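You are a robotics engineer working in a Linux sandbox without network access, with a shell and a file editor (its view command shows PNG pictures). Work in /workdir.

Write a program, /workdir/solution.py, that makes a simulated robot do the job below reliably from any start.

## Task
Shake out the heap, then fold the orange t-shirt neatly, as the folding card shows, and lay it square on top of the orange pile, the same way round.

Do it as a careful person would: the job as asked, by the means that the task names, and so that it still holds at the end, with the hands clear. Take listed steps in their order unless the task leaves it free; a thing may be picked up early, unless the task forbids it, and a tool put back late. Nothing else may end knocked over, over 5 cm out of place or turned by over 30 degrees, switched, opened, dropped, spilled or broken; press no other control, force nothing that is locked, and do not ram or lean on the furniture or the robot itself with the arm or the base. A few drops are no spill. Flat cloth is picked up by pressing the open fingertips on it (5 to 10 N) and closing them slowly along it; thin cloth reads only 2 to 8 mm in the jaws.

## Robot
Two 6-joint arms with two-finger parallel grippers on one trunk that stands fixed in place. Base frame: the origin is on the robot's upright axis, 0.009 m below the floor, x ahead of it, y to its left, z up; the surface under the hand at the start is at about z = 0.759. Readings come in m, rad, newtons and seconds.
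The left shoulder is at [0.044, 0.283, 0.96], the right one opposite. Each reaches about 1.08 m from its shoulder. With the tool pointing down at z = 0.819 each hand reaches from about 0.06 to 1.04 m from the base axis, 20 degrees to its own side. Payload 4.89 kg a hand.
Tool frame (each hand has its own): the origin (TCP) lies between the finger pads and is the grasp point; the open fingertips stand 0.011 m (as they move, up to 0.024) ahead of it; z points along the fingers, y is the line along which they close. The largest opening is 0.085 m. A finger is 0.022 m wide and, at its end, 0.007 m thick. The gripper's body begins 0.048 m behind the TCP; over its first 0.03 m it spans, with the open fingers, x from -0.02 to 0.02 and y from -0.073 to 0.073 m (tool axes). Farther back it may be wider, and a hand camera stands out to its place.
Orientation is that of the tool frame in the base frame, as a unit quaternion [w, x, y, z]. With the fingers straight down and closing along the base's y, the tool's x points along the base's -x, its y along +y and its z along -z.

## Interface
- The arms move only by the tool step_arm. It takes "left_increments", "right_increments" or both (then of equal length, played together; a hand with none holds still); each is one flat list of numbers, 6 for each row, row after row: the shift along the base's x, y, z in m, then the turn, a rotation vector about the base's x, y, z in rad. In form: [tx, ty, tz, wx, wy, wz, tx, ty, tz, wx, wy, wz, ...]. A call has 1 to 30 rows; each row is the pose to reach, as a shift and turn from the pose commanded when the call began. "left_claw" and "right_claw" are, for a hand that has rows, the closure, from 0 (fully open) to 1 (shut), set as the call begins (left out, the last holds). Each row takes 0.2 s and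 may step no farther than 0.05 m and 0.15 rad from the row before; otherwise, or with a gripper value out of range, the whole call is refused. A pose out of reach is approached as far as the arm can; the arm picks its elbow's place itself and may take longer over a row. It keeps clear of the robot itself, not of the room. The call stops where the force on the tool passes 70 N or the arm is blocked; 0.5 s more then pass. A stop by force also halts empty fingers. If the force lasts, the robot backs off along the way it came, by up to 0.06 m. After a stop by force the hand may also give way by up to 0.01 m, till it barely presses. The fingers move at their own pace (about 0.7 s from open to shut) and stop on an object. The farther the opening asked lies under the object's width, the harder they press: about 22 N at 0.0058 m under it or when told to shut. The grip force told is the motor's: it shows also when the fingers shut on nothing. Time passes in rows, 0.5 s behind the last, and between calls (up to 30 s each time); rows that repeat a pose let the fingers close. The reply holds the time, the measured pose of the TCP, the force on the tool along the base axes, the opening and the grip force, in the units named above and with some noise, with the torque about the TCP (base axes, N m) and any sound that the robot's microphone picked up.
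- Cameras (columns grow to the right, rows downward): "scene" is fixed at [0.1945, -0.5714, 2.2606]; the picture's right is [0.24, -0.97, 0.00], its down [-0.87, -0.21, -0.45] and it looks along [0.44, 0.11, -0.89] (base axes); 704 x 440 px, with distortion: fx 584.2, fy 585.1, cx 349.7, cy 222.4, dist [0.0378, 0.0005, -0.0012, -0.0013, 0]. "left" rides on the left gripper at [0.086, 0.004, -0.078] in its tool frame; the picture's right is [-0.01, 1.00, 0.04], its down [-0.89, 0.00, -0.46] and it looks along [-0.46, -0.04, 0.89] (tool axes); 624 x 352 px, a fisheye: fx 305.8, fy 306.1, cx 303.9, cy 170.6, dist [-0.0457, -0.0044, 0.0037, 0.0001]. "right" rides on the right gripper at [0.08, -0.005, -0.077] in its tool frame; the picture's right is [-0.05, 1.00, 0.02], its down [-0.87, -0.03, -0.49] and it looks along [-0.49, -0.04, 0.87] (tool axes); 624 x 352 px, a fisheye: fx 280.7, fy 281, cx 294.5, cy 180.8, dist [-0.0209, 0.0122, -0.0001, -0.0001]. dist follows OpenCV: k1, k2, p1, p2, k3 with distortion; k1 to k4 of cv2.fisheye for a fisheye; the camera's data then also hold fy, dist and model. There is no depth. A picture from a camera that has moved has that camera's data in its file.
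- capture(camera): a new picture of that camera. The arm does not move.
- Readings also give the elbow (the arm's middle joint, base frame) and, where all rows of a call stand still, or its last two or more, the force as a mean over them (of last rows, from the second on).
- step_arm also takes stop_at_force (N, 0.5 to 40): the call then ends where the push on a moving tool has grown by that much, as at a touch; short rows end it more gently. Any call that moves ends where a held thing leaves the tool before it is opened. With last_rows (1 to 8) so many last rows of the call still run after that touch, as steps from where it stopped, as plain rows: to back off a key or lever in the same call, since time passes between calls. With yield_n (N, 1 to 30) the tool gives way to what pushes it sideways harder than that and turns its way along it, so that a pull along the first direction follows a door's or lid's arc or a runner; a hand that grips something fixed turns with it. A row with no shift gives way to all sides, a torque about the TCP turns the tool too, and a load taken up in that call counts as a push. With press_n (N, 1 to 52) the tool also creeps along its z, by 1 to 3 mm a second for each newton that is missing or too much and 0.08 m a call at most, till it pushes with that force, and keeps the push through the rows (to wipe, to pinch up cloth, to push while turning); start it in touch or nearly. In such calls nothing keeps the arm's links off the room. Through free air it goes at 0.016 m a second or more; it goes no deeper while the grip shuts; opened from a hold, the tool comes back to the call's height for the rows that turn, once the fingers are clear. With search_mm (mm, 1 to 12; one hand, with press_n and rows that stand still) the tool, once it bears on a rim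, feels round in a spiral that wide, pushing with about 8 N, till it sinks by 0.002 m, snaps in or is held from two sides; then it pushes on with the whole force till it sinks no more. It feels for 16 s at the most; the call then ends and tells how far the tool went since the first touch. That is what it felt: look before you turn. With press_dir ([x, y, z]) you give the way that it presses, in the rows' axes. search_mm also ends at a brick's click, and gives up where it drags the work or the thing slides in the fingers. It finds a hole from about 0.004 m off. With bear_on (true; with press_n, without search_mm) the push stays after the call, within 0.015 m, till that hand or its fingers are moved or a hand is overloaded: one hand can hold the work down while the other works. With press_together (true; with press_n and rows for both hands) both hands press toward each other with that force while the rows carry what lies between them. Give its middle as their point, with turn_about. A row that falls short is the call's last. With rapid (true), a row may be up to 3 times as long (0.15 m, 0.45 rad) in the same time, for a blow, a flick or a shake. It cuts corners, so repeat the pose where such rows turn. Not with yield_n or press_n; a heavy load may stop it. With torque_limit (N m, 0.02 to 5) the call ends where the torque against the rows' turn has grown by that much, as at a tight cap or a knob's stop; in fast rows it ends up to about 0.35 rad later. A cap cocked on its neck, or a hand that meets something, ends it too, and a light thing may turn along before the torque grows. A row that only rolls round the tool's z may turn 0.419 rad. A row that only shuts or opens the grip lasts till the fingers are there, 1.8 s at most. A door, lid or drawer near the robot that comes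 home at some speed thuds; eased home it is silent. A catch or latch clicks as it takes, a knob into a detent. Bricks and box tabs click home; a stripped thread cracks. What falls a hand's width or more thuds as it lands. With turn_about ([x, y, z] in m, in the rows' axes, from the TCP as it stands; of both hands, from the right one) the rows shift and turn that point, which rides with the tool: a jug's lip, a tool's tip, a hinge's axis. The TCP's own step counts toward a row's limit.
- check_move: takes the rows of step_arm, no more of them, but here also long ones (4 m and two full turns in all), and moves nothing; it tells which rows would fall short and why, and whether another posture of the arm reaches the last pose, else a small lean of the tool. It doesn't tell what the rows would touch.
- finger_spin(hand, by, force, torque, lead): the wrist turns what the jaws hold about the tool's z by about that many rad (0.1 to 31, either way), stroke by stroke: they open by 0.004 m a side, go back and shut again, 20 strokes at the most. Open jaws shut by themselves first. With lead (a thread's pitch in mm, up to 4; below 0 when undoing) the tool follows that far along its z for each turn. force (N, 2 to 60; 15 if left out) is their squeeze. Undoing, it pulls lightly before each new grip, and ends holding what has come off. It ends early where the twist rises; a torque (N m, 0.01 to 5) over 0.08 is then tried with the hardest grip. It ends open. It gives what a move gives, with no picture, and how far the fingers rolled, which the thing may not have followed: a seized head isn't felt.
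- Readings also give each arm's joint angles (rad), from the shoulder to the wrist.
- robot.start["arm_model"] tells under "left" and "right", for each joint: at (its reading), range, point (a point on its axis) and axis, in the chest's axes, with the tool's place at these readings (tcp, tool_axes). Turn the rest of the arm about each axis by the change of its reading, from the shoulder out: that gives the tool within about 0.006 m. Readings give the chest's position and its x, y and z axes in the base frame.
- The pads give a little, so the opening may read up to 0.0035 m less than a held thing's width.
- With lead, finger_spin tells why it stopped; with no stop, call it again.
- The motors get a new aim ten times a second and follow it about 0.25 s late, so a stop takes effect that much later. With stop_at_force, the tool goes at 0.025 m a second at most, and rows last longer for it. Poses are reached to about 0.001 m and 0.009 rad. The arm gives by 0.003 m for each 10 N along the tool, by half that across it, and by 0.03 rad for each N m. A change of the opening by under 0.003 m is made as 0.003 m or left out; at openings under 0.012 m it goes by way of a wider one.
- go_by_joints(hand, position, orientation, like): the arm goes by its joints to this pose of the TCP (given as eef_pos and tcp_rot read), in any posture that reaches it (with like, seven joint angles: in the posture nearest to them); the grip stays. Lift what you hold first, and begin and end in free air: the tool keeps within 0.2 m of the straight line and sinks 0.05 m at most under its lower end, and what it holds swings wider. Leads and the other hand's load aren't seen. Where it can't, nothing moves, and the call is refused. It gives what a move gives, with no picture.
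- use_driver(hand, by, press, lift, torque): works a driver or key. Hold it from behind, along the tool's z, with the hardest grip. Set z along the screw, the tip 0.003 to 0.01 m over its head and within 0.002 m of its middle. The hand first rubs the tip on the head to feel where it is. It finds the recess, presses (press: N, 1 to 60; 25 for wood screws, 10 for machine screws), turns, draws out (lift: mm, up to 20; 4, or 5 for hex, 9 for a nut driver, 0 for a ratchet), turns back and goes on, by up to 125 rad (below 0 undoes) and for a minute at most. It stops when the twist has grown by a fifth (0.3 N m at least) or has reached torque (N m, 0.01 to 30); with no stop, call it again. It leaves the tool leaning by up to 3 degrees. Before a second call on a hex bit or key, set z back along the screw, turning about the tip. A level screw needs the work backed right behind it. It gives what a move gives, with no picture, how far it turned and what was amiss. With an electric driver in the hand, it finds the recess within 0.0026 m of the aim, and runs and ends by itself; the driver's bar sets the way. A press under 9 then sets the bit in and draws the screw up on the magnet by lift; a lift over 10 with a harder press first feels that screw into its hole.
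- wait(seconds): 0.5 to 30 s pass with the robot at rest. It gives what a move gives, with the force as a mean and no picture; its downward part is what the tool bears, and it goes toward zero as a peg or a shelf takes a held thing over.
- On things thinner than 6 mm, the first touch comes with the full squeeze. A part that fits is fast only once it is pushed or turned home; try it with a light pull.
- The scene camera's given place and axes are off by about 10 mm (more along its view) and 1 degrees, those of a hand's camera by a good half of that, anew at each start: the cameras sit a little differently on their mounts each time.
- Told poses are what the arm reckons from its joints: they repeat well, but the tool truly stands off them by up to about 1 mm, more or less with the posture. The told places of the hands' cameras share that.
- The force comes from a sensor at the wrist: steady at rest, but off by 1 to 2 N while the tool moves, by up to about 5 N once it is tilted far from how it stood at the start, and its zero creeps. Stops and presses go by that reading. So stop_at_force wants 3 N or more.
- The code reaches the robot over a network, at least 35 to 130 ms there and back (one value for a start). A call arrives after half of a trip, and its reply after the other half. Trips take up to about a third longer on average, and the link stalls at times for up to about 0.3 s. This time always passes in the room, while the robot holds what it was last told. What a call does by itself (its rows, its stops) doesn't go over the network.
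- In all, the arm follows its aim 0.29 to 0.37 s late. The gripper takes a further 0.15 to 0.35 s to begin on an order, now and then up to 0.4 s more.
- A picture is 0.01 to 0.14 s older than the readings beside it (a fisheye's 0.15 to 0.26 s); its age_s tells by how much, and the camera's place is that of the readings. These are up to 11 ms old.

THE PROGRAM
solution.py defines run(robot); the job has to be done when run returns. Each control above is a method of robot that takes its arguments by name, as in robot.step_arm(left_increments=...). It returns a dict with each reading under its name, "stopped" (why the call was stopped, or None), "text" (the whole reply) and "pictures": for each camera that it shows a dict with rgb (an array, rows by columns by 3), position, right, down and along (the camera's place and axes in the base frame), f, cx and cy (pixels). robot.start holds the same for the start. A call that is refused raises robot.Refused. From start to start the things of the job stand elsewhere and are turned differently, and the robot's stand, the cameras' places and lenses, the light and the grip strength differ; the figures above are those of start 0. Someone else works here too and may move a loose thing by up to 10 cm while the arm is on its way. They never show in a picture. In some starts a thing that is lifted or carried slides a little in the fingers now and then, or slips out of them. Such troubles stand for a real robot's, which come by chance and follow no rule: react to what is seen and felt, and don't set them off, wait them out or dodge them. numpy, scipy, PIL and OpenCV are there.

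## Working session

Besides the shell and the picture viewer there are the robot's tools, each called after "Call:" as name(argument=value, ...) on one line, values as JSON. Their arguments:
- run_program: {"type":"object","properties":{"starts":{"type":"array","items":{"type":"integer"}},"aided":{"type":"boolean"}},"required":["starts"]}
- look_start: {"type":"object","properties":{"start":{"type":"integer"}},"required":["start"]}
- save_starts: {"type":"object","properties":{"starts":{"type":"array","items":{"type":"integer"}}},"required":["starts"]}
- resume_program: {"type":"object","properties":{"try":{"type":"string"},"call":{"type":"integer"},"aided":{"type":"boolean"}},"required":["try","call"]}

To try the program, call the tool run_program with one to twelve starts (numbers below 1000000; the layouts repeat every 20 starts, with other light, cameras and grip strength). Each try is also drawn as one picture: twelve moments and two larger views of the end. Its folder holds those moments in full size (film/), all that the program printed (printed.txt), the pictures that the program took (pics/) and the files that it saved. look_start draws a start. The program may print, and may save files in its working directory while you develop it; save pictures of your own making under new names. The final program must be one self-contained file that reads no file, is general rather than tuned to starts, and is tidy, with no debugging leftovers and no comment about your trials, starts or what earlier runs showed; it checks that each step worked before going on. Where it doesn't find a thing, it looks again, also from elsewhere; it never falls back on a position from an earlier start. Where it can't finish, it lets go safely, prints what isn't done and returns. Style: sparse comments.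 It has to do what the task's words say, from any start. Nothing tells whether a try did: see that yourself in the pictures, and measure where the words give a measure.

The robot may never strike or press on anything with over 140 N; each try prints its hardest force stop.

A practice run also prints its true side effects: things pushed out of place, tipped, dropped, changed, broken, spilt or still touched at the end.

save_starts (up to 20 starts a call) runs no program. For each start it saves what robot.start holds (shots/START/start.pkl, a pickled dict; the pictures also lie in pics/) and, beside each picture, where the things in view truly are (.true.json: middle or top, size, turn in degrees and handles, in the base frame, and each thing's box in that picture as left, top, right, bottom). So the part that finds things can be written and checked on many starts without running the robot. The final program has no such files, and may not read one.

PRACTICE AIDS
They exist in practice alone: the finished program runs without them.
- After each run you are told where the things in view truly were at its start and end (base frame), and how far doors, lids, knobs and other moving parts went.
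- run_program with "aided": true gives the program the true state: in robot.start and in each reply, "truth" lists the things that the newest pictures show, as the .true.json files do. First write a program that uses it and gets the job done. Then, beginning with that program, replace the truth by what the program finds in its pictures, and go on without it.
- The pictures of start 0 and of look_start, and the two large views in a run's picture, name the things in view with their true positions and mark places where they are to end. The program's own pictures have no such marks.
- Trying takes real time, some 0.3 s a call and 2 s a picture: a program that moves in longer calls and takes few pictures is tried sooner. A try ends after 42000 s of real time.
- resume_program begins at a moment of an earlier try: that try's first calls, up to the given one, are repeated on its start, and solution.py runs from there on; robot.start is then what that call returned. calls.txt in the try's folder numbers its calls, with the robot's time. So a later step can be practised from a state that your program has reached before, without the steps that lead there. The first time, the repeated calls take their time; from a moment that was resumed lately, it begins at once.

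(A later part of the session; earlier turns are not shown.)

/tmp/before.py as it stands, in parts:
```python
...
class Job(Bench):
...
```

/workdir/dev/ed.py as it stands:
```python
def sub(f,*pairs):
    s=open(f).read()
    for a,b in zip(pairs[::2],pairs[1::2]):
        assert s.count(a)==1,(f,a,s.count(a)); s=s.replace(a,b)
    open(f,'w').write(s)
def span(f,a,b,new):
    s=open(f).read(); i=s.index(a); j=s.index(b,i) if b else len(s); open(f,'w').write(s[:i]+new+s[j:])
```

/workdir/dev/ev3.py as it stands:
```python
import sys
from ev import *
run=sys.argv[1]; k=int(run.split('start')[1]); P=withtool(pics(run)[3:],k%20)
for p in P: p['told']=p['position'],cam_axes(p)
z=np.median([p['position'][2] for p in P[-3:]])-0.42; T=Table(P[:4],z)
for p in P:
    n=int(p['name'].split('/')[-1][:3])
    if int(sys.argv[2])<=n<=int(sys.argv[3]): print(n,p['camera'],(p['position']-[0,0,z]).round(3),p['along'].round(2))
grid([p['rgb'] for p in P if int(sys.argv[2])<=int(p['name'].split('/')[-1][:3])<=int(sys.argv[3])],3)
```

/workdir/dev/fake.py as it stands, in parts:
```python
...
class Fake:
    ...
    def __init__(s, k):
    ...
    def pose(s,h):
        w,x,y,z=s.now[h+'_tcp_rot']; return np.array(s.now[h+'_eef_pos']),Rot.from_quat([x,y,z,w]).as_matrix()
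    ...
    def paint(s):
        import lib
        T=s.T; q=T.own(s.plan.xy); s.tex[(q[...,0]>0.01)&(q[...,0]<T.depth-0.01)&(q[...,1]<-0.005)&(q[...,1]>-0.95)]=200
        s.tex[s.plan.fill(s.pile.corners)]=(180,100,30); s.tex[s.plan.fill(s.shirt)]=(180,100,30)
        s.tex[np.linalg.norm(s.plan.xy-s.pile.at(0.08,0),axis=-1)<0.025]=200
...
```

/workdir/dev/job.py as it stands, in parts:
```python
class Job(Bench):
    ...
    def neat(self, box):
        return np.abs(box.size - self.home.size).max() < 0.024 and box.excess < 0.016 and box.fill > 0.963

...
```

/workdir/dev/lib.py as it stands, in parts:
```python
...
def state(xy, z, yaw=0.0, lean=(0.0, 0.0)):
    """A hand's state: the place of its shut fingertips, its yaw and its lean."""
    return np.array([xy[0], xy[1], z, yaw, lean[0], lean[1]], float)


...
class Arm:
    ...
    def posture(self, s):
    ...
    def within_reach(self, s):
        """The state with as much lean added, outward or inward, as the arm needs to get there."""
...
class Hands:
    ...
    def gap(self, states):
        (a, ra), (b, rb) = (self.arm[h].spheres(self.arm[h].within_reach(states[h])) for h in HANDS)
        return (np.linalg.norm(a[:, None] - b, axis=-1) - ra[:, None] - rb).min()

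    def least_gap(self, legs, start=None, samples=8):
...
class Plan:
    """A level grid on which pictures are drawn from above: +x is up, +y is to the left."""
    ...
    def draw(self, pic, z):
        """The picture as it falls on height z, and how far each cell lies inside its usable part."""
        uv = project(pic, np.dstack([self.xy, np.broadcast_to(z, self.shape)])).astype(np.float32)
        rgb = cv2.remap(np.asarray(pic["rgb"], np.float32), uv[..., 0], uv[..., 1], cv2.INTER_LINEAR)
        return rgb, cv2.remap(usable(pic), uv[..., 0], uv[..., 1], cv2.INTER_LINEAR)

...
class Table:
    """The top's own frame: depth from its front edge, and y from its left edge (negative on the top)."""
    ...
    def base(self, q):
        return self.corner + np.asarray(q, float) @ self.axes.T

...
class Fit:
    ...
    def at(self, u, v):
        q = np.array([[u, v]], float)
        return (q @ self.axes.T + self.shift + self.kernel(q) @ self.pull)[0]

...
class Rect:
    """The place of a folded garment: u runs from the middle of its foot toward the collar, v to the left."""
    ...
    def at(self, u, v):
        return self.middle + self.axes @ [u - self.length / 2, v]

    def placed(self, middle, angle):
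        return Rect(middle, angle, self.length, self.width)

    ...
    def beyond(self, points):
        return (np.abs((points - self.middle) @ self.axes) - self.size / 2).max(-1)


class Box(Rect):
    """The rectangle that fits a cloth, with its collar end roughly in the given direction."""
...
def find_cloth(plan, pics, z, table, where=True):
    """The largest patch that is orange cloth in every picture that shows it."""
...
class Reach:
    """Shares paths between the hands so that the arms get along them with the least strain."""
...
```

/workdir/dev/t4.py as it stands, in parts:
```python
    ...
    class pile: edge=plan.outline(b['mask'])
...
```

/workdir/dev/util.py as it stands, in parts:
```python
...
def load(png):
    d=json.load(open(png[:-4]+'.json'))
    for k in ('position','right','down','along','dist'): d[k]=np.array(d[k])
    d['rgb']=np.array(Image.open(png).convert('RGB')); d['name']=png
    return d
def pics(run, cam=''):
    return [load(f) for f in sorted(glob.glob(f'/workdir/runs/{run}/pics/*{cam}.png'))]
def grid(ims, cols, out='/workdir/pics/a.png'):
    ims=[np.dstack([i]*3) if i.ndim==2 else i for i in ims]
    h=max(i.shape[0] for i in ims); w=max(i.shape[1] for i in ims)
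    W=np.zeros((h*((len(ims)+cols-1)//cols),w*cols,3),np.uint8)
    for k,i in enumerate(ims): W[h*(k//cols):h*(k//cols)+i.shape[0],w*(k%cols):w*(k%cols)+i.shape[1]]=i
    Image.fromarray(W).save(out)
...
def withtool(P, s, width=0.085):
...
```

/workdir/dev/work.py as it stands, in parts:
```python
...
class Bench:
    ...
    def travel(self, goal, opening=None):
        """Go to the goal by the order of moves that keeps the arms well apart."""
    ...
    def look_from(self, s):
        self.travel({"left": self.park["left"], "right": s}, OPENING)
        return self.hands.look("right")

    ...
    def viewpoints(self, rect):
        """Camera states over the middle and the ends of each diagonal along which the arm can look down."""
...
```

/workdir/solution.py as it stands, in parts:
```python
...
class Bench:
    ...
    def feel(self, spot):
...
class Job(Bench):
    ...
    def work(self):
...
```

View /workdir/pics/a.png

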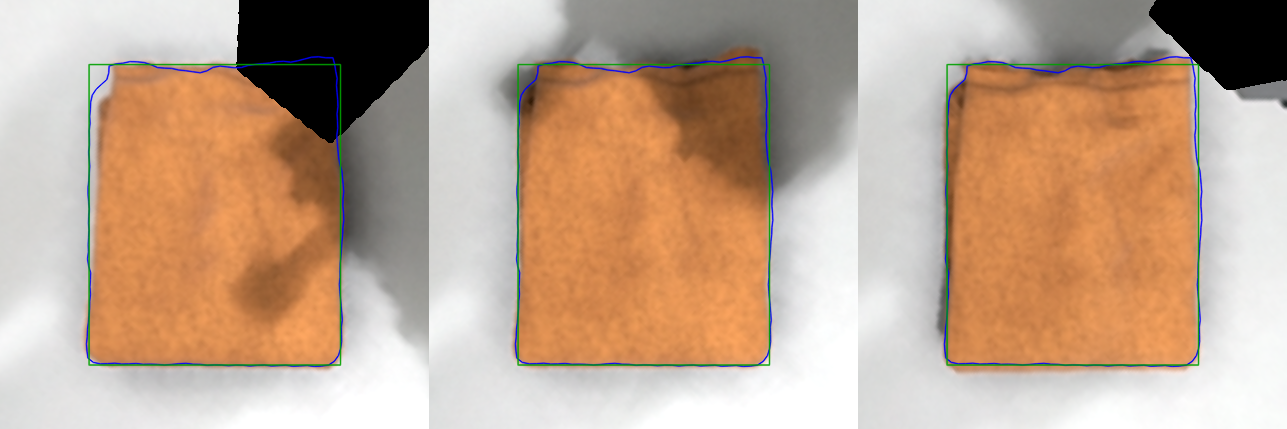

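```bash
cd /workdir/dev && cat > ev5.py <<'E'
import sys,traceback
from util import *
sys.path.insert(0,'/workdir'); from solution import *
from fake import Fake
np.set_printoptions(precision=3,suppress=True,linewidth=200)
run='026_start124'; P=withtool(pics(run)[3:],4)
z=np.median([p['position'][2] for p in P[-3:]])-0.42; T0=Table(P[:4],0.75); T=Table(P[:4],z); print(T.corner,T.angle,T.depth)
F=Fake(4); J=Job(F); H=J.hands; J.table=T; J.reach=Reach(H,T)
J.park={"left": state((0.42, max(T0.base((0.2, 0))[1] + 0.16, 0.25)), 1.0, -0.8),"right": state((0.45, min(-0.4, T0.base((0.2, -0.7))[1])), 1.1, 0.5)}
print(J.park)
num=lambda p:int(p['name'].split('/')[-1][:3])
J.home=J.pile=Rect(np.array([0.38,-0.44]),-0.11,0.211,0.175)
c=np.array([0.58,0.05]); strip=Box(find_cloth(Plan(c-0.3,c+0.3,0.002),[p for p in P if num(p) in (145,148)],z+0.003,T),0)
g=J.home.placed(np.array([0.652,0.047]),strip.angle); print(strip.at(strip.length-0.1055,0),strip.angle)
J.travel(J.park)
for s in J.viewpoints(g):
    goal={**J.park,'right':s}
    print(s,H.arm['right'].within_reach(s)-s,'gap',round(H.gap(goal),3),round(H.least_gap([goal]),3))
    try: print('  cam',J.look_from(s)['position'])
    except Trouble: traceback.print_exc()
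G=[p for p in P if num(p) in (159,161,163)]; plan=Plan(g.middle-0.27,g.middle+0.27,0.0015); free=J.pile.beyond(plan.xy)>0.02
a,b=find_cloth(plan,G,z+0.003,T,free),find_cloth(plan,G[1:2],z+0.02,T,free); B=Box(a,g.angle,b); print(B.size,B.excess,B.fill,b.area,J.neat(B))
E
python3 ev5.py; sed -n 1,40p ../runs/026_start124/calls.txt | tr '\n' ';'
```

```text
[0.218 0.34 ] -0.017453292519943295 0.8000000000000002
{'left': array([ 0.42 ,  0.489,  1.   , -0.8  ,  0.   ,  0.   ]), 'right': array([ 0.45, -0.4 ,  1.1 ,  0.5 ,  0.  ,  0.  ])}
[0.651 0.043] -0.08350076579031557
[ 0.572 -0.075  1.039 -0.962 -0.154  0.221] [0. 0. 0. 0. 0. 0.] gap 0.384 0.378
  cam [ 0.54  -0.031  1.16 ]
[ 0.684  0.004  1.039 -0.962 -0.154  0.221] [0. 0. 0. 0. 0. 0.] gap 0.384 0.382
  cam [0.652 0.047 1.16 ]
[ 0.797  0.082  1.039 -0.962 -0.154  0.221] [0.    0.    0.    0.    0.156 0.106] gap 0.385 0.384
  cam [0.747 0.114 1.158]
[0.21  0.175] 0.006683958880930615 1.0022676882950463 0.035406 True
1 2.7 s step_arm;2 2.8 s capture;3 2.8 s capture;4 4.3 s step_arm;5 4.4 s capture;6 4.4 s capture;7 7.2 s step_arm;8 8.7 s step_arm;9 11.6 s step_arm;10 13.3 s step_arm;11 16.4 s step_arm;12 16.4 s capture;13 17.9 s step_arm;14 18.0 s capture;15 19.5 s step_arm;16 19.5 s capture;17 22.6 s step_arm;18 22.7 s capture;19 24.8 s step_arm;20 24.9 s capture;21 27.0 s step_arm;22 27.0 s capture;23 29.1 s step_arm;24 29.2 s capture;25 32.1 s step_arm;26 32.1 s capture;27 33.8 s step_arm;28 33.9 s capture;29 36.8 s step_arm;30 36.8 s capture;31 39.7 s step_arm;32 39.8 s capture;33 41.5 s step_arm;34 41.5 s capture;35 43.5 s step_arm;36 43.5 s capture;37 44.9 s step_arm;38 44.9 s capture;39 46.2 s step_arm;40 46.2 s capture;
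```

Call:
save_starts(starts=[124])

```text
shots/124: start.pkl, pics/000_scene.true.json, pics/000_right.true.json, pics/000_left.true.json
```

```bash
cd /workdir/dev && cat > replay.py <<'E'
"""replay.py run : the program on the kinematic stand-in, fed with the pictures of that try"""
import sys,traceback
from util import *
from fake import Fake
np.set_printoptions(precision=3,suppress=True,linewidth=200)
run=sys.argv[1]; k=int(run.split('start')[1]); P=pics(run)[3:]; z=np.median([p['position'][2] for p in P[-3:]])-0.42
F=Fake(k%20); F.start=pickle.load(open(f'/workdir/shots/{k}/start.pkl','rb')); F.now={a:b for a,b in F.start.items() if a!='pictures'}
G={}; f=f'/workdir/runs/{run}/solution.py'; exec(compile(open(f).read(),f,'exec'),G)
it=iter(withtool(P,k))
def capture(camera):
    p=dict(next(it)); t=p.pop('tool'); off=np.linalg.norm(t[0]-F.pose(camera)[0])
    if p['camera']!=camera or off>0.015: print('  diverged',p['name'][-14:],camera,round(off,3)); F.n+=1
    if F.n>3: raise SystemExit
    return dict(pictures={camera:p})
F.capture=capture; Job=G['Job']; feel=Job.feel; Job.feel=lambda J,s:(feel(J,s),z)[1]
m=Job.measure
def measure(J,*a):
    b=m(J,*a); print('box',b.middle,b.size,round(b.excess,3),round(b.fill,3)); return b
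Job.measure=measure
def init(s,*a): Exception.__init__(s,*a); print('TROUBLE',a,[f.name for f in traceback.extract_stack()][-6:-1])
G['Trouble'].__init__=init
J=Job(F); J.work()
E
python3 replay.py 026_start124; python3 ev3.py 026_start124 163 172
```

```text
box [ 0.38  -0.441] [0.212 0.175] 0.007 1.001
box [ 0.385 -0.436] [0.211 0.175] 0.007 0.999
163 right [0.746 0.113 0.419] [ 0.19  0.01 -0.98]
167 right [ 0.488 -0.058  0.493] [ 0.31  0.21 -0.93]
169 right [0.658 0.073 0.467] [ 0.5   0.36 -0.79]
171 left [0.522 0.188 0.25 ] [ 0.33 -0.34 -0.88]
172 right [ 0.804 -0.073  0.249] [-0.26  0.26 -0.93]Traceback (most recent call last):
  File "/workdir/dev/replay.py", line 22, in <module>
    J=Job(F); J.work()
              ~~~~~~^^
  File "/workdir/runs/026_start124/solution.py", line 1531, in work
    self.fold_up()
    ~~~~~~~~~~~~^^
  File "/workdir/runs/026_start124/solution.py", line 1485, in fold_up
    fit = self.spread_out()
  File "/workdir/runs/026_start124/solution.py", line 1370, in spread_out
    self.shake_out(legs, cloth, lifts + lays > 0)
    ~~~~~~~~~~~~~~^^^^^^^^^^^^^^^^^^^^^^^^^^^^^^^
  File "/workdir/runs/026_start124/solution.py", line 1290, in shake_out
    bed, half = self.bed(), self.lift(legs, cloth, edge)
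                            ~~~~~~~~~^^^^^^^^^^^^^^^^^^^
  File "/workdir/runs/026_start124/solution.py", line 1281, in lift
    self.carry({h: moved(legs[0][h], -SIDE[h] * slack * unit(across), 0.15) for h in HANDS},
    ~~~~~~~~~~^^^^^^^^^^^^^^^^^^^^^^^^^^^^^^^^^^^^^^^^^^^^^^^^^^^^^^^^^^^^^^^^^^^^^^^^^^^^^^
               {h: np.r_[s[:3], legs[1][h][3], 0, 0] for h, s in zip(HANDS, bed.held(0.25, 0.52, half))})
               ^^^^^^^^^^^^^^^^^^^^^^^^^^^^^^^^^^^^^^^^^^^^^^^^^^^^^^^^^^^^^^^^^^^^^^^^^^^^^^^^^^^^^^^^^^
  File "/workdir/runs/026_start124/solution.py", line 1012, in carry
    if not H.move(*legs, **opts) or min(H.width(h) for h in HANDS if h in legs[-1]) < EMPTY:
           ~~~~~~^^^^^^^^^^^^^^^
  File "/workdir/runs/026_start124/solution.py", line 263, in move
    self.now = self.robot.step_arm(**args, **opts)
               ~~~~~~~~~~~~~~~~~~~^^^^^^^^^^^^^^^^
  File "/workdir/dev/fake.py", line 23, in step_arm
    if 0<s.now[h+'_grip_width']<0.005 and s.rng.random()<s.slip: s.now[h+'_grip_width']=0.0
                                          ^^^^^
AttributeError: 'Fake' object has no attribute 'rng'
```

```bash
cd /workdir/dev && sed -i 's/^F.capture=capture; /F.rng=np.random.default_rng(0); F.slip=0; F.capture=capture; /' replay.py && python3 replay.py 026_start124 2>&1 | tail -30
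```

```text
box [ 0.38  -0.441] [0.212 0.175] 0.007 1.001
box [ 0.385 -0.436] [0.211 0.175] 0.007 0.999
box [0.66  0.047] [0.209 0.176] 0.018 1.024
TROUBLE ('the t-shirt is not folded neatly',) ['<module>', 'work', 'again', 'stack', 'see_packet']
  diverged s/217_left.png left 0.023
  diverged /218_right.png right 0.023
  diverged s/222_left.png left 0.023
  diverged /223_right.png right 0.023
```

```bash
cd /workdir/dev && python3 - <<'E'
s=open('replay.py').read()
s=s.replace("J=Job(F); J.work()","""fc=G['find_cloth']
def find(plan,pics,z,table,where=True):
    c=fc(plan,pics,z,table,where)
    if len(pics)==3 and '159_' in pics[0]['name']:
        M=G['warmth_maps'](plan,pics,z,table)
        grid([paint(plan,np.dstack([np.where(np.isfinite(m),m*1.5,0.2)]*3),[c.edge]) for m in M]+[paint(plan,plan.draw(p,z)[0]/200,[c.edge]) for p in pics],3); raise SystemExit
    return c
G['find_cloth']=find
J=Job(F); J.work()""")
open('rp2.py','w').write(s)
E
python3 rp2.py 026_start124
```

```text
box [ 0.38  -0.441] [0.212 0.175] 0.007 1.001
box [ 0.385 -0.436] [0.211 0.175] 0.007 0.999
```

View /workdir/pics/a.png

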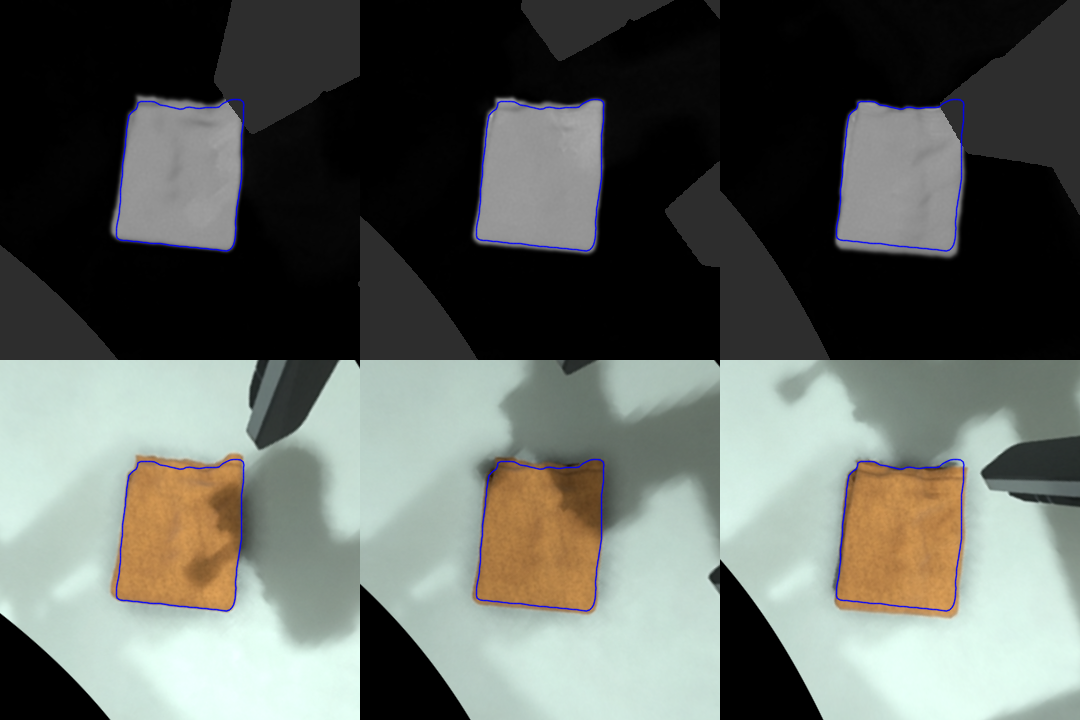

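```bash
cd /workdir && cmp solution.py dev/tidy_026.txt && echo same
```

```text
same
```

Call:
run_program(starts=[132,133,134,135,136,137,138,139,144,147,149,150])

```text
start 132: the program ran to its end; ended at 416 s after 226 calls; force stops 0; side effects: none; picture: runs/028_start132/film.png
truly, at the start (base frame, m): orange t-shirt middle [0.706, 0.205, 0.784], its own corners (two of the hem, then the upper outer ends) [[0.783, 0.186, 0.754], [0.712, 0.2, 0.754], [0.689, 0.314, 0.754], [0.735, 0.116, 0.754]], the middle of its top edge [0.633, 0.252, 0.758], 20% lying open; folded orange t-shirt middle [0.456, -0.358, 0.783]
truly, at the end (base frame, m): orange t-shirt middle [0.448, -0.348, 0.8], its own corners (two of the hem, then the upper outer ends) [[0.547, -0.363, 0.796], [0.522, -0.421, 0.799], [0.49, -0.319, 0.8], [0.457, -0.411, 0.807]], the middle of its top edge [0.552, -0.406, 0.795], 27% lying open; folded orange t-shirt middle [0.461, -0.355, 0.78]; folded orange t-shirt middle [0.461, -0.357, 0.762]; red drape middle [0.426, -0.63, 0.771], its own corners [[0.393, -0.616, 0.753], [0.351, -0.687, 0.77], [0.503, -0.684, 0.753], [0.443, -0.54, 0.753]], 28% lying open
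truly, parts that move: light switch rocker turns from -7 (shut) to 7 (open) degrees: 7 at the start, 7 to 7 on the way, 7 at the end; door lever turns from 0 (shut) to 40 (open) degrees: -0 at the start, -0 to -0 on the way, -0 at the end
Done: the t-shirt lies folded on the orange pile.

start 133: the program ran to its end; ended at 441 s after 245 calls; force stops 0; side effects: none; picture: runs/028_start133/film.png
truly, at the start (base frame, m): orange t-shirt middle [0.783, 0.036, 0.782], its own corners (two of the hem, then the upper outer ends) [[0.862, 0.032, 0.752], [0.789, 0.032, 0.752], [0.744, 0.139, 0.752], [0.829, -0.046, 0.752]], the middle of its top edge [0.702, 0.067, 0.756], 21% lying open
truly, at the end (base frame, m): orange t-shirt middle [0.537, -0.531, 0.799], its own corners (two of the hem, then the upper outer ends) [[0.634, -0.537, 0.801], [0.611, -0.59, 0.801], [0.595, -0.501, 0.794], [0.54, -0.602, 0.805]], the middle of its top edge [0.647, -0.569, 0.793], 27% lying open; folded orange t-shirt middle [0.547, -0.536, 0.778]; folded orange t-shirt middle [0.547, -0.537, 0.759]
truly, parts that move: light switch rocker turns from -7 (shut) to 7 (open) degrees: 7 at the start, 7 to 7 on the way, 7 at the end; door lever turns from 0 (shut) to 40 (open) degrees: -0 at the start, -0 to -0 on the way, -0 at the end
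Done: the t-shirt lies folded on the orange pile.

start 134: the program ran to its end; ended at 458 s after 246 calls; force stops 0; side effects: none; picture: runs/028_start134/film.png
truly, at the start (base frame, m): orange t-shirt middle [0.783, -0.22, 0.779], its own corners (two of the hem, then the upper outer ends) [[0.861, -0.23, 0.749], [0.789, -0.225, 0.749], [0.751, -0.115, 0.749], [0.823, -0.306, 0.749]], the middle of its top edge [0.704, -0.184, 0.753], 20% lying open; folded orange t-shirt middle [0.511, -0.823, 0.777]
truly, at the end (base frame, m): orange t-shirt middle [0.501, -0.827, 0.793], its own corners (two of the hem, then the upper outer ends) [[0.555, -0.745, 0.801], [0.605, -0.816, 0.797], [0.529, -0.77, 0.797], [0.552, -0.85, 0.799]], the middle of its top edge [0.59, -0.76, 0.79], 27% lying open; folded orange t-shirt middle [0.51, -0.818, 0.773]; folded orange t-shirt middle [0.511, -0.819, 0.756]
truly, parts that move: light switch rocker turns from -7 (shut) to 7 (open) degrees: 7 at the start, 7 to 7 on the way, 7 at the end; door lever turns from 0 (shut) to 40 (open) degrees: -0 at the start, -0 to -0 on the way, -0 at the end
Done: the t-shirt lies folded on the orange pile.

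start 135: the program ran to its end; ended at 479 s after 256 calls; force stops 0; side effects: none; picture: runs/028_start135/film.png
truly, at the start (base frame, m): orange t-shirt middle [0.811, 0.252, 0.783], its own corners (two of the hem, then the upper outer ends) [[0.877, 0.297, 0.753], [0.819, 0.253, 0.752], [0.719, 0.312, 0.752], [0.897, 0.214, 0.752]], the middle of its top edge [0.728, 0.229, 0.756], 20% lying open; folded orange t-shirt middle [0.602, -0.38, 0.781]; folded orange t-shirt middle [0.602, -0.38, 0.761]
truly, at the end (base frame, m): orange t-shirt middle [0.587, -0.381, 0.798], its own corners (two of the hem, then the upper outer ends) [[0.671, -0.343, 0.8], [0.671, -0.386, 0.797], [0.602, -0.32, 0.795], [0.644, -0.439, 0.809]], the middle of its top edge [0.703, -0.345, 0.794], 26% lying open; folded orange t-shirt middle [0.596, -0.377, 0.777]; folded orange t-shirt middle [0.597, -0.378, 0.76]; red drape middle [0.498, -0.632, 0.77], its own corners [[0.463, -0.621, 0.752], [0.427, -0.695, 0.768], [0.578, -0.681, 0.752], [0.508, -0.542, 0.752]], 28% lying open
truly, parts that move: light switch rocker turns from -7 (shut) to 7 (open) degrees: 7 at the start, 7 to 7 on the way, 7 at the end; door lever turns from 0 (shut) to 40 (open) degrees: -0 at the start, -0 to -0 on the way, -0 at the end
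Done: the t-shirt lies folded on the orange pile.

start 136: the program ran to its end; ended at 139 s after 101 calls; force stops 0; side effects: none; picture: runs/028_start136/film.png
truly, at the start (base frame, m): orange t-shirt middle [0.807, 0.24, 0.788], its own corners (two of the hem, then the upper outer ends) [[0.878, 0.276, 0.758], [0.815, 0.24, 0.758], [0.723, 0.312, 0.758], [0.888, 0.191, 0.758]], the middle of its top edge [0.721, 0.228, 0.762], 20% lying open; folded orange t-shirt middle [0.571, -0.373, 0.786]; folded orange t-shirt middle [0.571, -0.373, 0.766]
truly, at the end (base frame, m): orange t-shirt middle [0.807, 0.24, 0.788], its own corners (two of the hem, then the upper outer ends) [[0.878, 0.276, 0.758], [0.815, 0.24, 0.758], [0.723, 0.312, 0.758], [0.888, 0.191, 0.758]], the middle of its top edge [0.721, 0.228, 0.762], 20% lying open; folded orange t-shirt middle [0.571, -0.373, 0.786]; folded orange t-shirt middle [0.571, -0.373, 0.766]; red drape middle [0.469, -0.636, 0.775], its own corners [[0.435, -0.623, 0.757], [0.396, -0.696, 0.774], [0.548, -0.686, 0.757], [0.483, -0.545, 0.757]], 28% lying open
truly, parts that move: light switch rocker turns from -7 (shut) to 7 (open) degrees: 7 at the start, 7 to 7 on the way, 7 at the end; door lever turns from 0 (shut) to 40 (open) degrees: -0 at the start, -0 to -0 on the way, -0 at the end
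Not done: the way is blocked.
The t-shirt is not on the pile.

start 137: the program ran to its end; ended at 456 s after 248 calls; force stops 0; side effects: none; picture: runs/028_start137/film.png
truly, at the start (base frame, m): orange t-shirt middle [0.859, -0.137, 0.785], its own corners (two of the hem, then the upper outer ends) [[0.938, -0.139, 0.755], [0.865, -0.141, 0.755], [0.817, -0.035, 0.755], [0.907, -0.218, 0.755]], the middle of its top edge [0.777, -0.108, 0.759], 21% lying open; folded orange t-shirt middle [0.45, -0.612, 0.783]; folded orange t-shirt middle [0.45, -0.612, 0.763]
truly, at the end (base frame, m): orange t-shirt middle [0.436, -0.61, 0.8], its own corners (two of the hem, then the upper outer ends) [[0.502, -0.548, 0.807], [0.533, -0.6, 0.795], [0.434, -0.544, 0.799], [0.48, -0.63, 0.8]], the middle of its top edge [0.532, -0.539, 0.796], 26% lying open; folded orange t-shirt middle [0.449, -0.607, 0.78]; folded orange t-shirt middle [0.45, -0.608, 0.762]
truly, parts that move: light switch rocker turns from -7 (shut) to 7 (open) degrees: 7 at the start, 7 to 7 on the way, 7 at the end; door lever turns from 0 (shut) to 40 (open) degrees: -0 at the start, -0 to -0 on the way, -0 at the end
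Done: the t-shirt lies folded on the orange pile.

start 138: the program ran to its end; ended at 485 s after 265 calls; force stops 0; side effects: none; picture: runs/028_start138/film.png
truly, at the start (base frame, m): orange t-shirt middle [0.864, -0.203, 0.786], its own corners (two of the hem, then the upper outer ends) [[0.934, -0.165, 0.756], [0.872, -0.204, 0.756], [0.777, -0.135, 0.756], [0.946, -0.249, 0.756]], the middle of its top edge [0.779, -0.219, 0.76], 21% lying open; folded orange t-shirt middle [0.618, -0.752, 0.785]; folded orange t-shirt middle [0.618, -0.752, 0.765]
truly, at the end (base frame, m): orange t-shirt middle [0.613, -0.741, 0.802], its own corners (two of the hem, then the upper outer ends) [[0.716, -0.798, 0.801], [0.644, -0.842, 0.797], [0.661, -0.73, 0.797], [0.59, -0.799, 0.807]], the middle of its top edge [0.69, -0.825, 0.797], 26% lying open; folded orange t-shirt middle [0.614, -0.752, 0.781]; folded orange t-shirt middle [0.615, -0.755, 0.763]
truly, parts that move: light switch rocker turns from -7 (shut) to 7 (open) degrees: 7 at the start, 7 to 7 on the way, 7 at the end; door lever turns from 0 (shut) to 40 (open) degrees: -0 at the start, -0 to -0 on the way, -0 at the end
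Done: the t-shirt lies folded on the orange pile.

start 139: the program ran to its end; ended at 441 s after 231 calls; force stops 0; side effects: none; picture: runs/028_start139/film.png
truly, at the start (base frame, m): orange t-shirt middle [0.73, 0.12, 0.788], its own corners (two of the hem, then the upper outer ends) [[0.81, 0.117, 0.758], [0.737, 0.116, 0.758], [0.691, 0.223, 0.758], [0.777, 0.038, 0.758]], the middle of its top edge [0.649, 0.151, 0.762], 21% lying open
truly, at the end (base frame, m): orange t-shirt middle [0.409, -0.527, 0.805], its own corners (two of the hem, then the upper outer ends) [[0.5, -0.499, 0.801], [0.489, -0.553, 0.802], [0.452, -0.49, 0.804], [0.449, -0.586, 0.82]], the middle of its top edge [0.528, -0.531, 0.799], 27% lying open; folded orange t-shirt middle [0.416, -0.525, 0.783]; folded orange t-shirt middle [0.417, -0.526, 0.765]
truly, parts that move: light switch rocker turns from -7 (shut) to 7 (open) degrees: 7 at the start, 7 to 7 on the way, 7 at the end; door lever turns from 0 (shut) to 40 (open) degrees: -0 at the start, -0 to -0 on the way, -0 at the end
Done: the t-shirt lies folded on the orange pile.

start 144: the program ran to its end; ended at 425 s after 219 calls; force stops 0; side effects: none; picture: runs/028_start144/film.png
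truly, at the start (base frame, m): orange t-shirt middle [0.737, 0.188, 0.773], its own corners (two of the hem, then the upper outer ends) [[0.816, 0.179, 0.743], [0.743, 0.183, 0.743], [0.705, 0.294, 0.743], [0.778, 0.103, 0.743]], the middle of its top edge [0.658, 0.225, 0.747], 20% lying open
truly, at the end (base frame, m): orange t-shirt middle [0.365, -0.435, 0.789], its own corners (two of the hem, then the upper outer ends) [[0.444, -0.396, 0.791], [0.415, -0.497, 0.789], [0.401, -0.406, 0.783], [0.399, -0.506, 0.798]], the middle of its top edge [0.49, -0.457, 0.784], 29% lying open; folded orange t-shirt middle [0.384, -0.435, 0.768]; folded orange t-shirt middle [0.385, -0.437, 0.75]
truly, parts that move: light switch rocker turns from -7 (shut) to 7 (open) degrees: 7 at the start, 7 to 7 on the way, 7 at the end; door lever turns from 0 (shut) to 40 (open) degrees: -0 at the start, -0 to -0 on the way, -0 at the end
Done: the t-shirt lies folded on the orange pile.

start 147: the program ran to its end; ended at 479 s after 249 calls; force stops 0; side effects: none; picture: runs/028_start147/film.png
truly, at the start (base frame, m): orange t-shirt middle [0.864, -0.165, 0.772], its own corners (two of the hem, then the upper outer ends) [[0.939, -0.19, 0.741], [0.869, -0.171, 0.741], [0.855, -0.055, 0.741], [0.886, -0.256, 0.741]], the middle of its top edge [0.794, -0.112, 0.745], 20% lying open
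truly, at the end (base frame, m): orange t-shirt middle [0.569, -0.691, 0.788], its own corners (two of the hem, then the upper outer ends) [[0.632, -0.616, 0.787], [0.655, -0.664, 0.788], [0.601, -0.629, 0.789], [0.644, -0.724, 0.792]], the middle of its top edge [0.671, -0.628, 0.783], 27% lying open; folded orange t-shirt middle [0.579, -0.689, 0.767]; folded orange t-shirt middle [0.58, -0.69, 0.749]
truly, parts that move: light switch rocker turns from -7 (shut) to 7 (open) degrees: 7 at the start, 7 to 7 on the way, 7 at the end; door lever turns from 0 (shut) to 40 (open) degrees: -0 at the start, -0 to -0 on the way, -0 at the end
Done: the t-shirt lies folded on the orange pile.

start 149: the program ran to its end; ended at 461 s after 256 calls; force stops 0; side effects: none; picture: runs/028_start149/film.png
truly, at the start (base frame, m): orange t-shirt middle [0.713, 0.055, 0.789], its own corners (two of the hem, then the upper outer ends) [[0.789, 0.033, 0.759], [0.718, 0.049, 0.759], [0.699, 0.164, 0.759], [0.739, -0.036, 0.759]], the middle of its top edge [0.642, 0.104, 0.763], 21% lying open; door lever middle [0.999, 0.488, 1.028], turned to -0.0 degrees (shut 0.0, open 40.0); folded orange t-shirt middle [0.477, -0.478, 0.787]; folded orange t-shirt middle [0.477, -0.478, 0.767]
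truly, at the end (base frame, m): orange t-shirt middle [0.464, -0.483, 0.804], its own corners (two of the hem, then the upper outer ends) [[0.52, -0.426, 0.805], [0.556, -0.489, 0.799], [0.474, -0.428, 0.803], [0.531, -0.526, 0.819]], the middle of its top edge [0.573, -0.444, 0.799], 27% lying open; folded orange t-shirt middle [0.471, -0.481, 0.783]; folded orange t-shirt middle [0.472, -0.483, 0.766]
truly, parts that move: door lever turns from 0 (shut) to 40 (open) degrees: -0 at the start, -0 to -0 on the way, -0 at the end; light switch rocker turns from -7 (shut) to 7 (open) degrees: 7 at the start, 7 to 7 on the way, 7 at the end
Done: the t-shirt lies folded on the orange pile.

start 150: the program ran to its end; ended at 470 s after 247 calls; force stops 0; side effects: none; picture: runs/028_start150/film.png
truly, at the start (base frame, m): orange t-shirt middle [0.773, -0.133, 0.787], its own corners (two of the hem, then the upper outer ends) [[0.849, -0.158, 0.757], [0.778, -0.139, 0.757], [0.765, -0.023, 0.757], [0.795, -0.224, 0.757]], the middle of its top edge [0.704, -0.08, 0.761], 21% lying open; light switch rocker middle [1.004, -0.148, 1.199], turned to 7.0 degrees (shut -7.0, open 7.0)
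truly, at the end (base frame, m): orange t-shirt middle [0.496, -0.639, 0.802], its own corners (two of the hem, then the upper outer ends) [[0.598, -0.637, 0.809], [0.575, -0.704, 0.801], [0.555, -0.619, 0.799], [0.485, -0.701, 0.807]], the middle of its top edge [0.611, -0.671, 0.798], 27% lying open; folded orange t-shirt middle [0.509, -0.641, 0.782]; folded orange t-shirt middle [0.51, -0.643, 0.764]
truly, parts that move: light switch rocker turns from -7 (shut) to 7 (open) degrees: 7 at the start, 7 to 7 on the way, 7 at the end; door lever turns from 0 (shut) to 40 (open) degrees: -0 at the start, -0 to -0 on the way, -0 at the end
Done: the t-shirt lies folded on the orange pile.
```

Call:
save_starts(starts=[136,144])

```text
shots/136: start.pkl, pics/000_scene.true.json, pics/000_right.true.json, pics/000_left.true.json
shots/144: start.pkl, pics/000_scene.true.json, pics/000_right.true.json, pics/000_left.true.json
```

```bash
cd /workdir/dev; python3 replay.py 028_start136 2>&1 | tail -20; awk '$1>44' ../runs/028_start136/calls.txt | tr '\n' ';'; echo; python3 ev.py $(cd ../runs; ls -d 028_* | grep -v 136)
```

```text
  diverged /014_right.png right 0.04
  diverged /017_right.png right 0.04
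  diverged /019_right.png right 0.04
  diverged /022_right.png right 0.04
45 63.2 s step_arm;46 63.4 s capture;47 64.9 s step_arm;48 65.0 s capture;49 67.5 s step_arm;50 67.6 s capture;51 72.0 s step_arm;52 72.1 s capture;53 74.2 s step_arm;54 74.3 s capture;55 77.8 s step_arm;56 78.0 s capture;57 80.5 s step_arm;58 80.6 s capture;59 83.8 s step_arm;60 84.8 s step_arm;61 85.8 s step_arm;62 86.9 s step_arm;63 88.0 s step_arm;64 89.0 s step_arm;65 90.2 s step_arm;66 91.3 s step_arm;67 92.3 s step_arm;68 93.4 s step_arm;69 94.6 s step_arm;70 95.7 s step_arm;71 98.6 s step_arm;72 100.0 s step_arm;73 103.3 s step_arm;74 103.5 s capture;75 106.0 s step_arm;76 107.9 s step_arm;77 109.0 s step_arm;78 110.0 s step_arm;79 111.1 s step_arm;80 112.2 s step_arm;81 113.3 s step_arm;82 114.3 s step_arm;83 115.4 s step_arm;84 116.5 s step_arm;85 117.5 s step_arm;86 118.6 s step_arm;87 119.6 s step_arm;88 120.7 s step_arm;89 121.8 s step_arm;90 122.8 s step_arm;91 123.9 s step_arm;92 124.9 s step_arm;93 126.0 s step_arm;94 127.0 s step_arm;95 128.1 s step_arm;96 129.1 s step_arm;97 130.2 s step_arm;98 131.2 s step_arm;99 132.2 s step_arm;100 135.1 s step_arm;101 138.9 s step_arm;
028_start132 pile [209, 174] stack [222, 177] extent grew [11, 5] moved 5 turned 0 print off [0, 2] top 5/50/98% [25, 31, 53]
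028_start133 pile [213, 176] stack [228, 176] extent grew [14, 6] moved 7 turned -2 print off [5, 4] top 5/50/98% [18, 26, 34]
028_start134 pile [211, 174] stack [222, 176] extent grew [13, 8] moved 2 turned -2 print off [-6, 7] top 5/50/98% [19, 27, 33]
028_start135 pile [211, 177] stack [228, 170] extent grew [16, -1] moved 4 turned -2 print off [5, 10] top 5/50/98% [22, 30, 38]
028_start137 pile [211, 175] stack [224, 172] extent grew [13, 1] moved 7 turned -1 print off [1, 7] top 5/50/98% [19, 29, 37]
028_start138 pile [210, 173] stack [215, 180] extent grew [5, 10] moved 1 turned 0 print off [-9, 9] top 5/50/98% [18, 28, 38]
028_start139 pile [212, 174] stack [226, 174] extent grew [16, 3] moved 3 turned -4 print off [4, 7] top 5/50/98% [24, 30, 40]
028_start144 pile [212, 177] stack [234, 184] extent grew [19, 9] moved 9 turned -5 print off [6, 10] top 5/50/98% [21, 29, 41]
028_start147 pile [212, 177] stack [225, 174] extent grew [18, 6] moved 7 turned -2 print off [4, 10] top 5/50/98% [19, 27, 33]
028_start149 pile [212, 175] stack [223, 174] extent grew [11, 6] moved 2 turned 2 print off [8, 5] top 5/50/98% [19, 27, 39]
028_start150 pile [211, 175] stack [227, 177] extent grew [15, 8] moved 9 turned -2 print off [-3, 9] top 5/50/98% [16, 26, 34]
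```

View /workdir/pics/a.png

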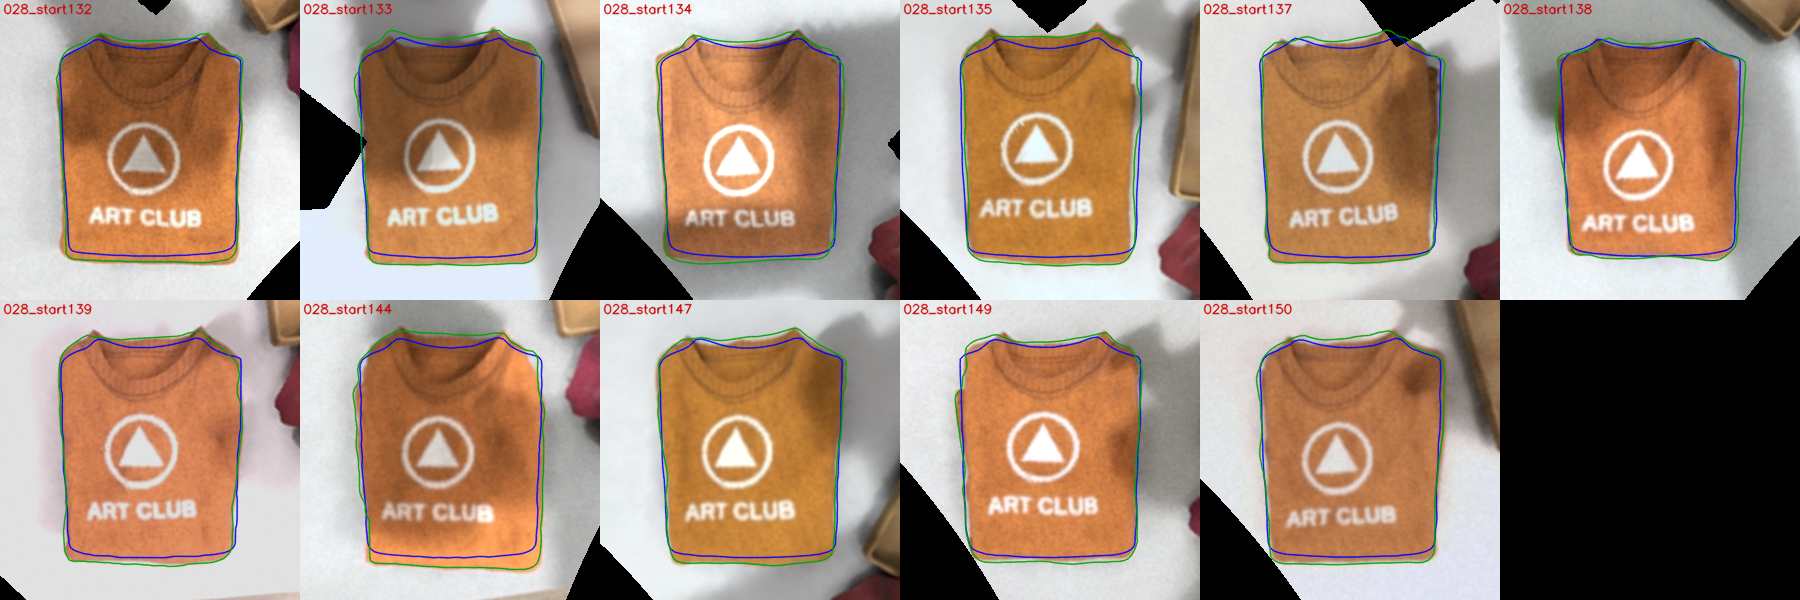

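View /workdir/runs/028_start136/film.png

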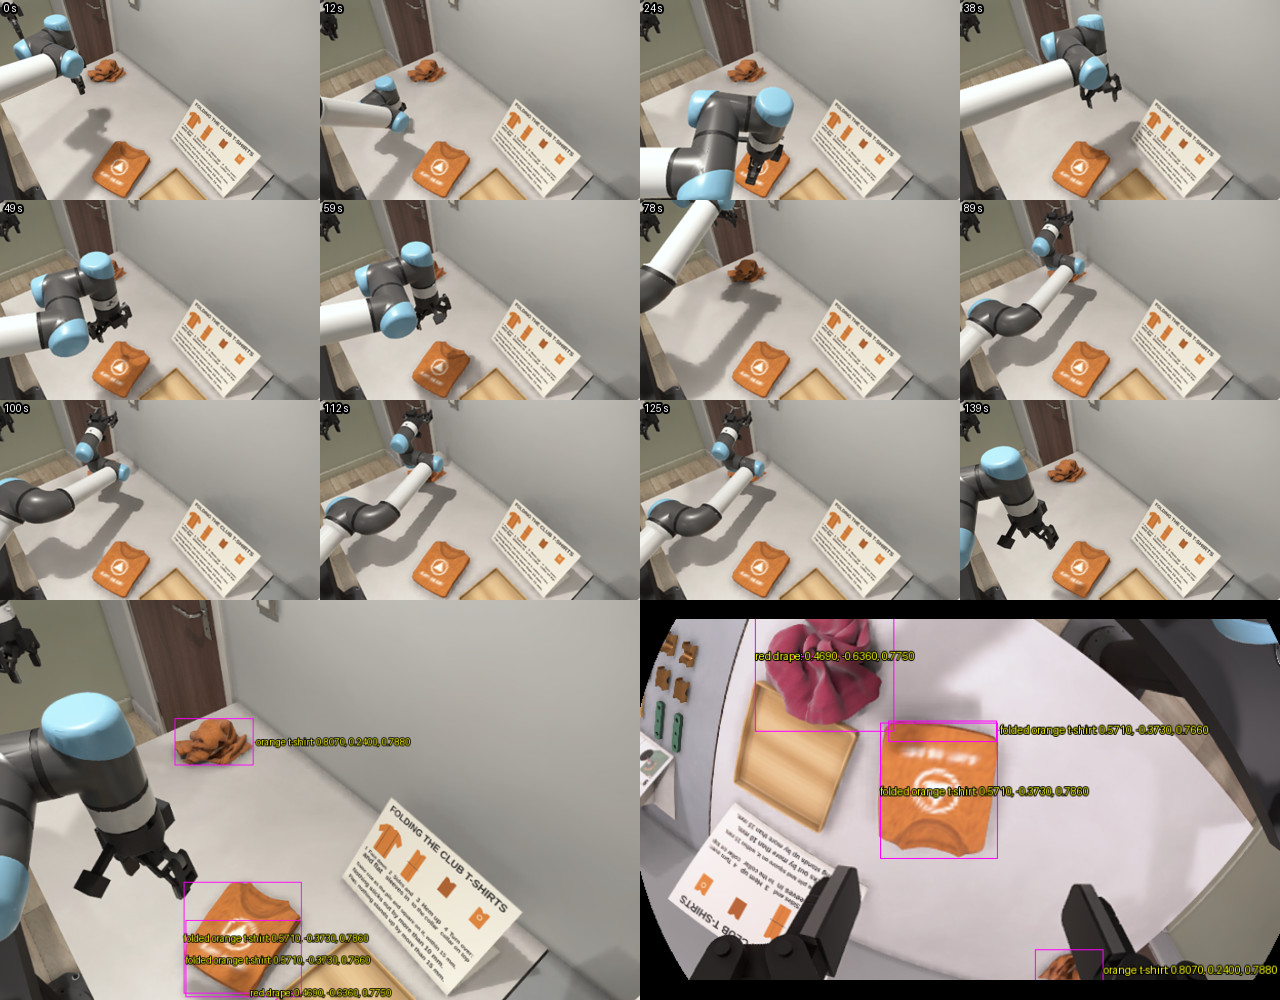

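```bash
cd /workdir/dev && python3 - <<'E'
from ed import *
sub('replay.py',"z=np.median([p['position'][2] for p in P[-3:]])-0.42","z=np.median([p['position'][2] for p in P[4:7]])-0.42",
"J=Job(F); J.work()","""lf=Job.look_from
def look(J,s):
    a=J.hands.arm['right']; r=a.within_reach(s)
    if np.linalg.norm(r-s)>0.3: print('far look',s,r[4:],round(a.posture(r)['spare'],3))
    return lf(J,s)
Job.look_from=look
fc=G['find_cloth']; IM=[]
def find(plan,pics,z,table,where=True):
    c=fc(plan,pics,z,table,where)
    if c and len(pics)>1 and len(c.cut_off)>5:
        print('cut off',[p['name'][-13:-10] for p in pics],len(c.cut_off),c.cut_off.mean(0),c.middle)
        M=G['warmth_maps'](plan,pics,z,table)
        IM.append(np.hstack([cv2.resize(paint(plan,plan.draw(p,z)[0]/200*np.where(np.isfinite(m),1,0.5)[...,None],[c.edge]),(330,330)) for p,m in zip(pics,M)])); grid(IM,1)
    return c
G['find_cloth']=find
import cv2
J=Job(F); J.work()""")
E
python3 replay.py 028_start136 2>&1 | tail -30
```

```text
box [ 0.566 -0.375] [0.212 0.175] 0.006 0.994
far look [0.895 0.294 1.149 0.72  0.    0.   ] [0.874 0.747] -0.013
  diverged /071_right.png right 0.016
  diverged /091_right.png left 0.278
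Traceback (most recent call last):
  File "/workdir/dev/replay.py", line 38, in <module>
    J=Job(F); J.work()
              ~~~~~~^^
  File "/workdir/runs/028_start136/solution.py", line 1531, in work
    self.fold_up()
    ~~~~~~~~~~~~^^
  File "/workdir/runs/028_start136/solution.py", line 1485, in fold_up
    fit = self.spread_out()
  File "/workdir/runs/028_start136/solution.py", line 1350, in spread_out
    cloth = self.view()
  File "/workdir/runs/028_start136/solution.py", line 1082, in view
    pics.append(self.look_from(H.facing("right", np.r_[targets.pop(0), T.z], 0.5, heading(out))))
                ~~~~~~~~~~~~~~^^^^^^^^^^^^^^^^^^^^^^^^^^^^^^^^^^^^^^^^^^^^^^^^^^^^^^^^^^^^^^^^^^
  File "/workdir/dev/replay.py", line 26, in look
    return lf(J,s)
  File "/workdir/runs/028_start136/solution.py", line 1017, in look_from
    return self.hands.look("right")
           ~~~~~~~~~~~~~~~^^^^^^^^^
  File "/workdir/runs/028_start136/solution.py", line 282, in look
    pic = dict(self.robot.capture(camera=h)["pictures"][h], camera=h)
               ~~~~~~~~~~~~~~~~~~^^^^^^^^^^
  File "/workdir/dev/replay.py", line 11, in capture
    p=dict(next(it)); t=p.pop('tool'); off=np.linalg.norm(t[0]-F.pose(camera)[0])
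           ~~~~^^^^
StopIteration
```

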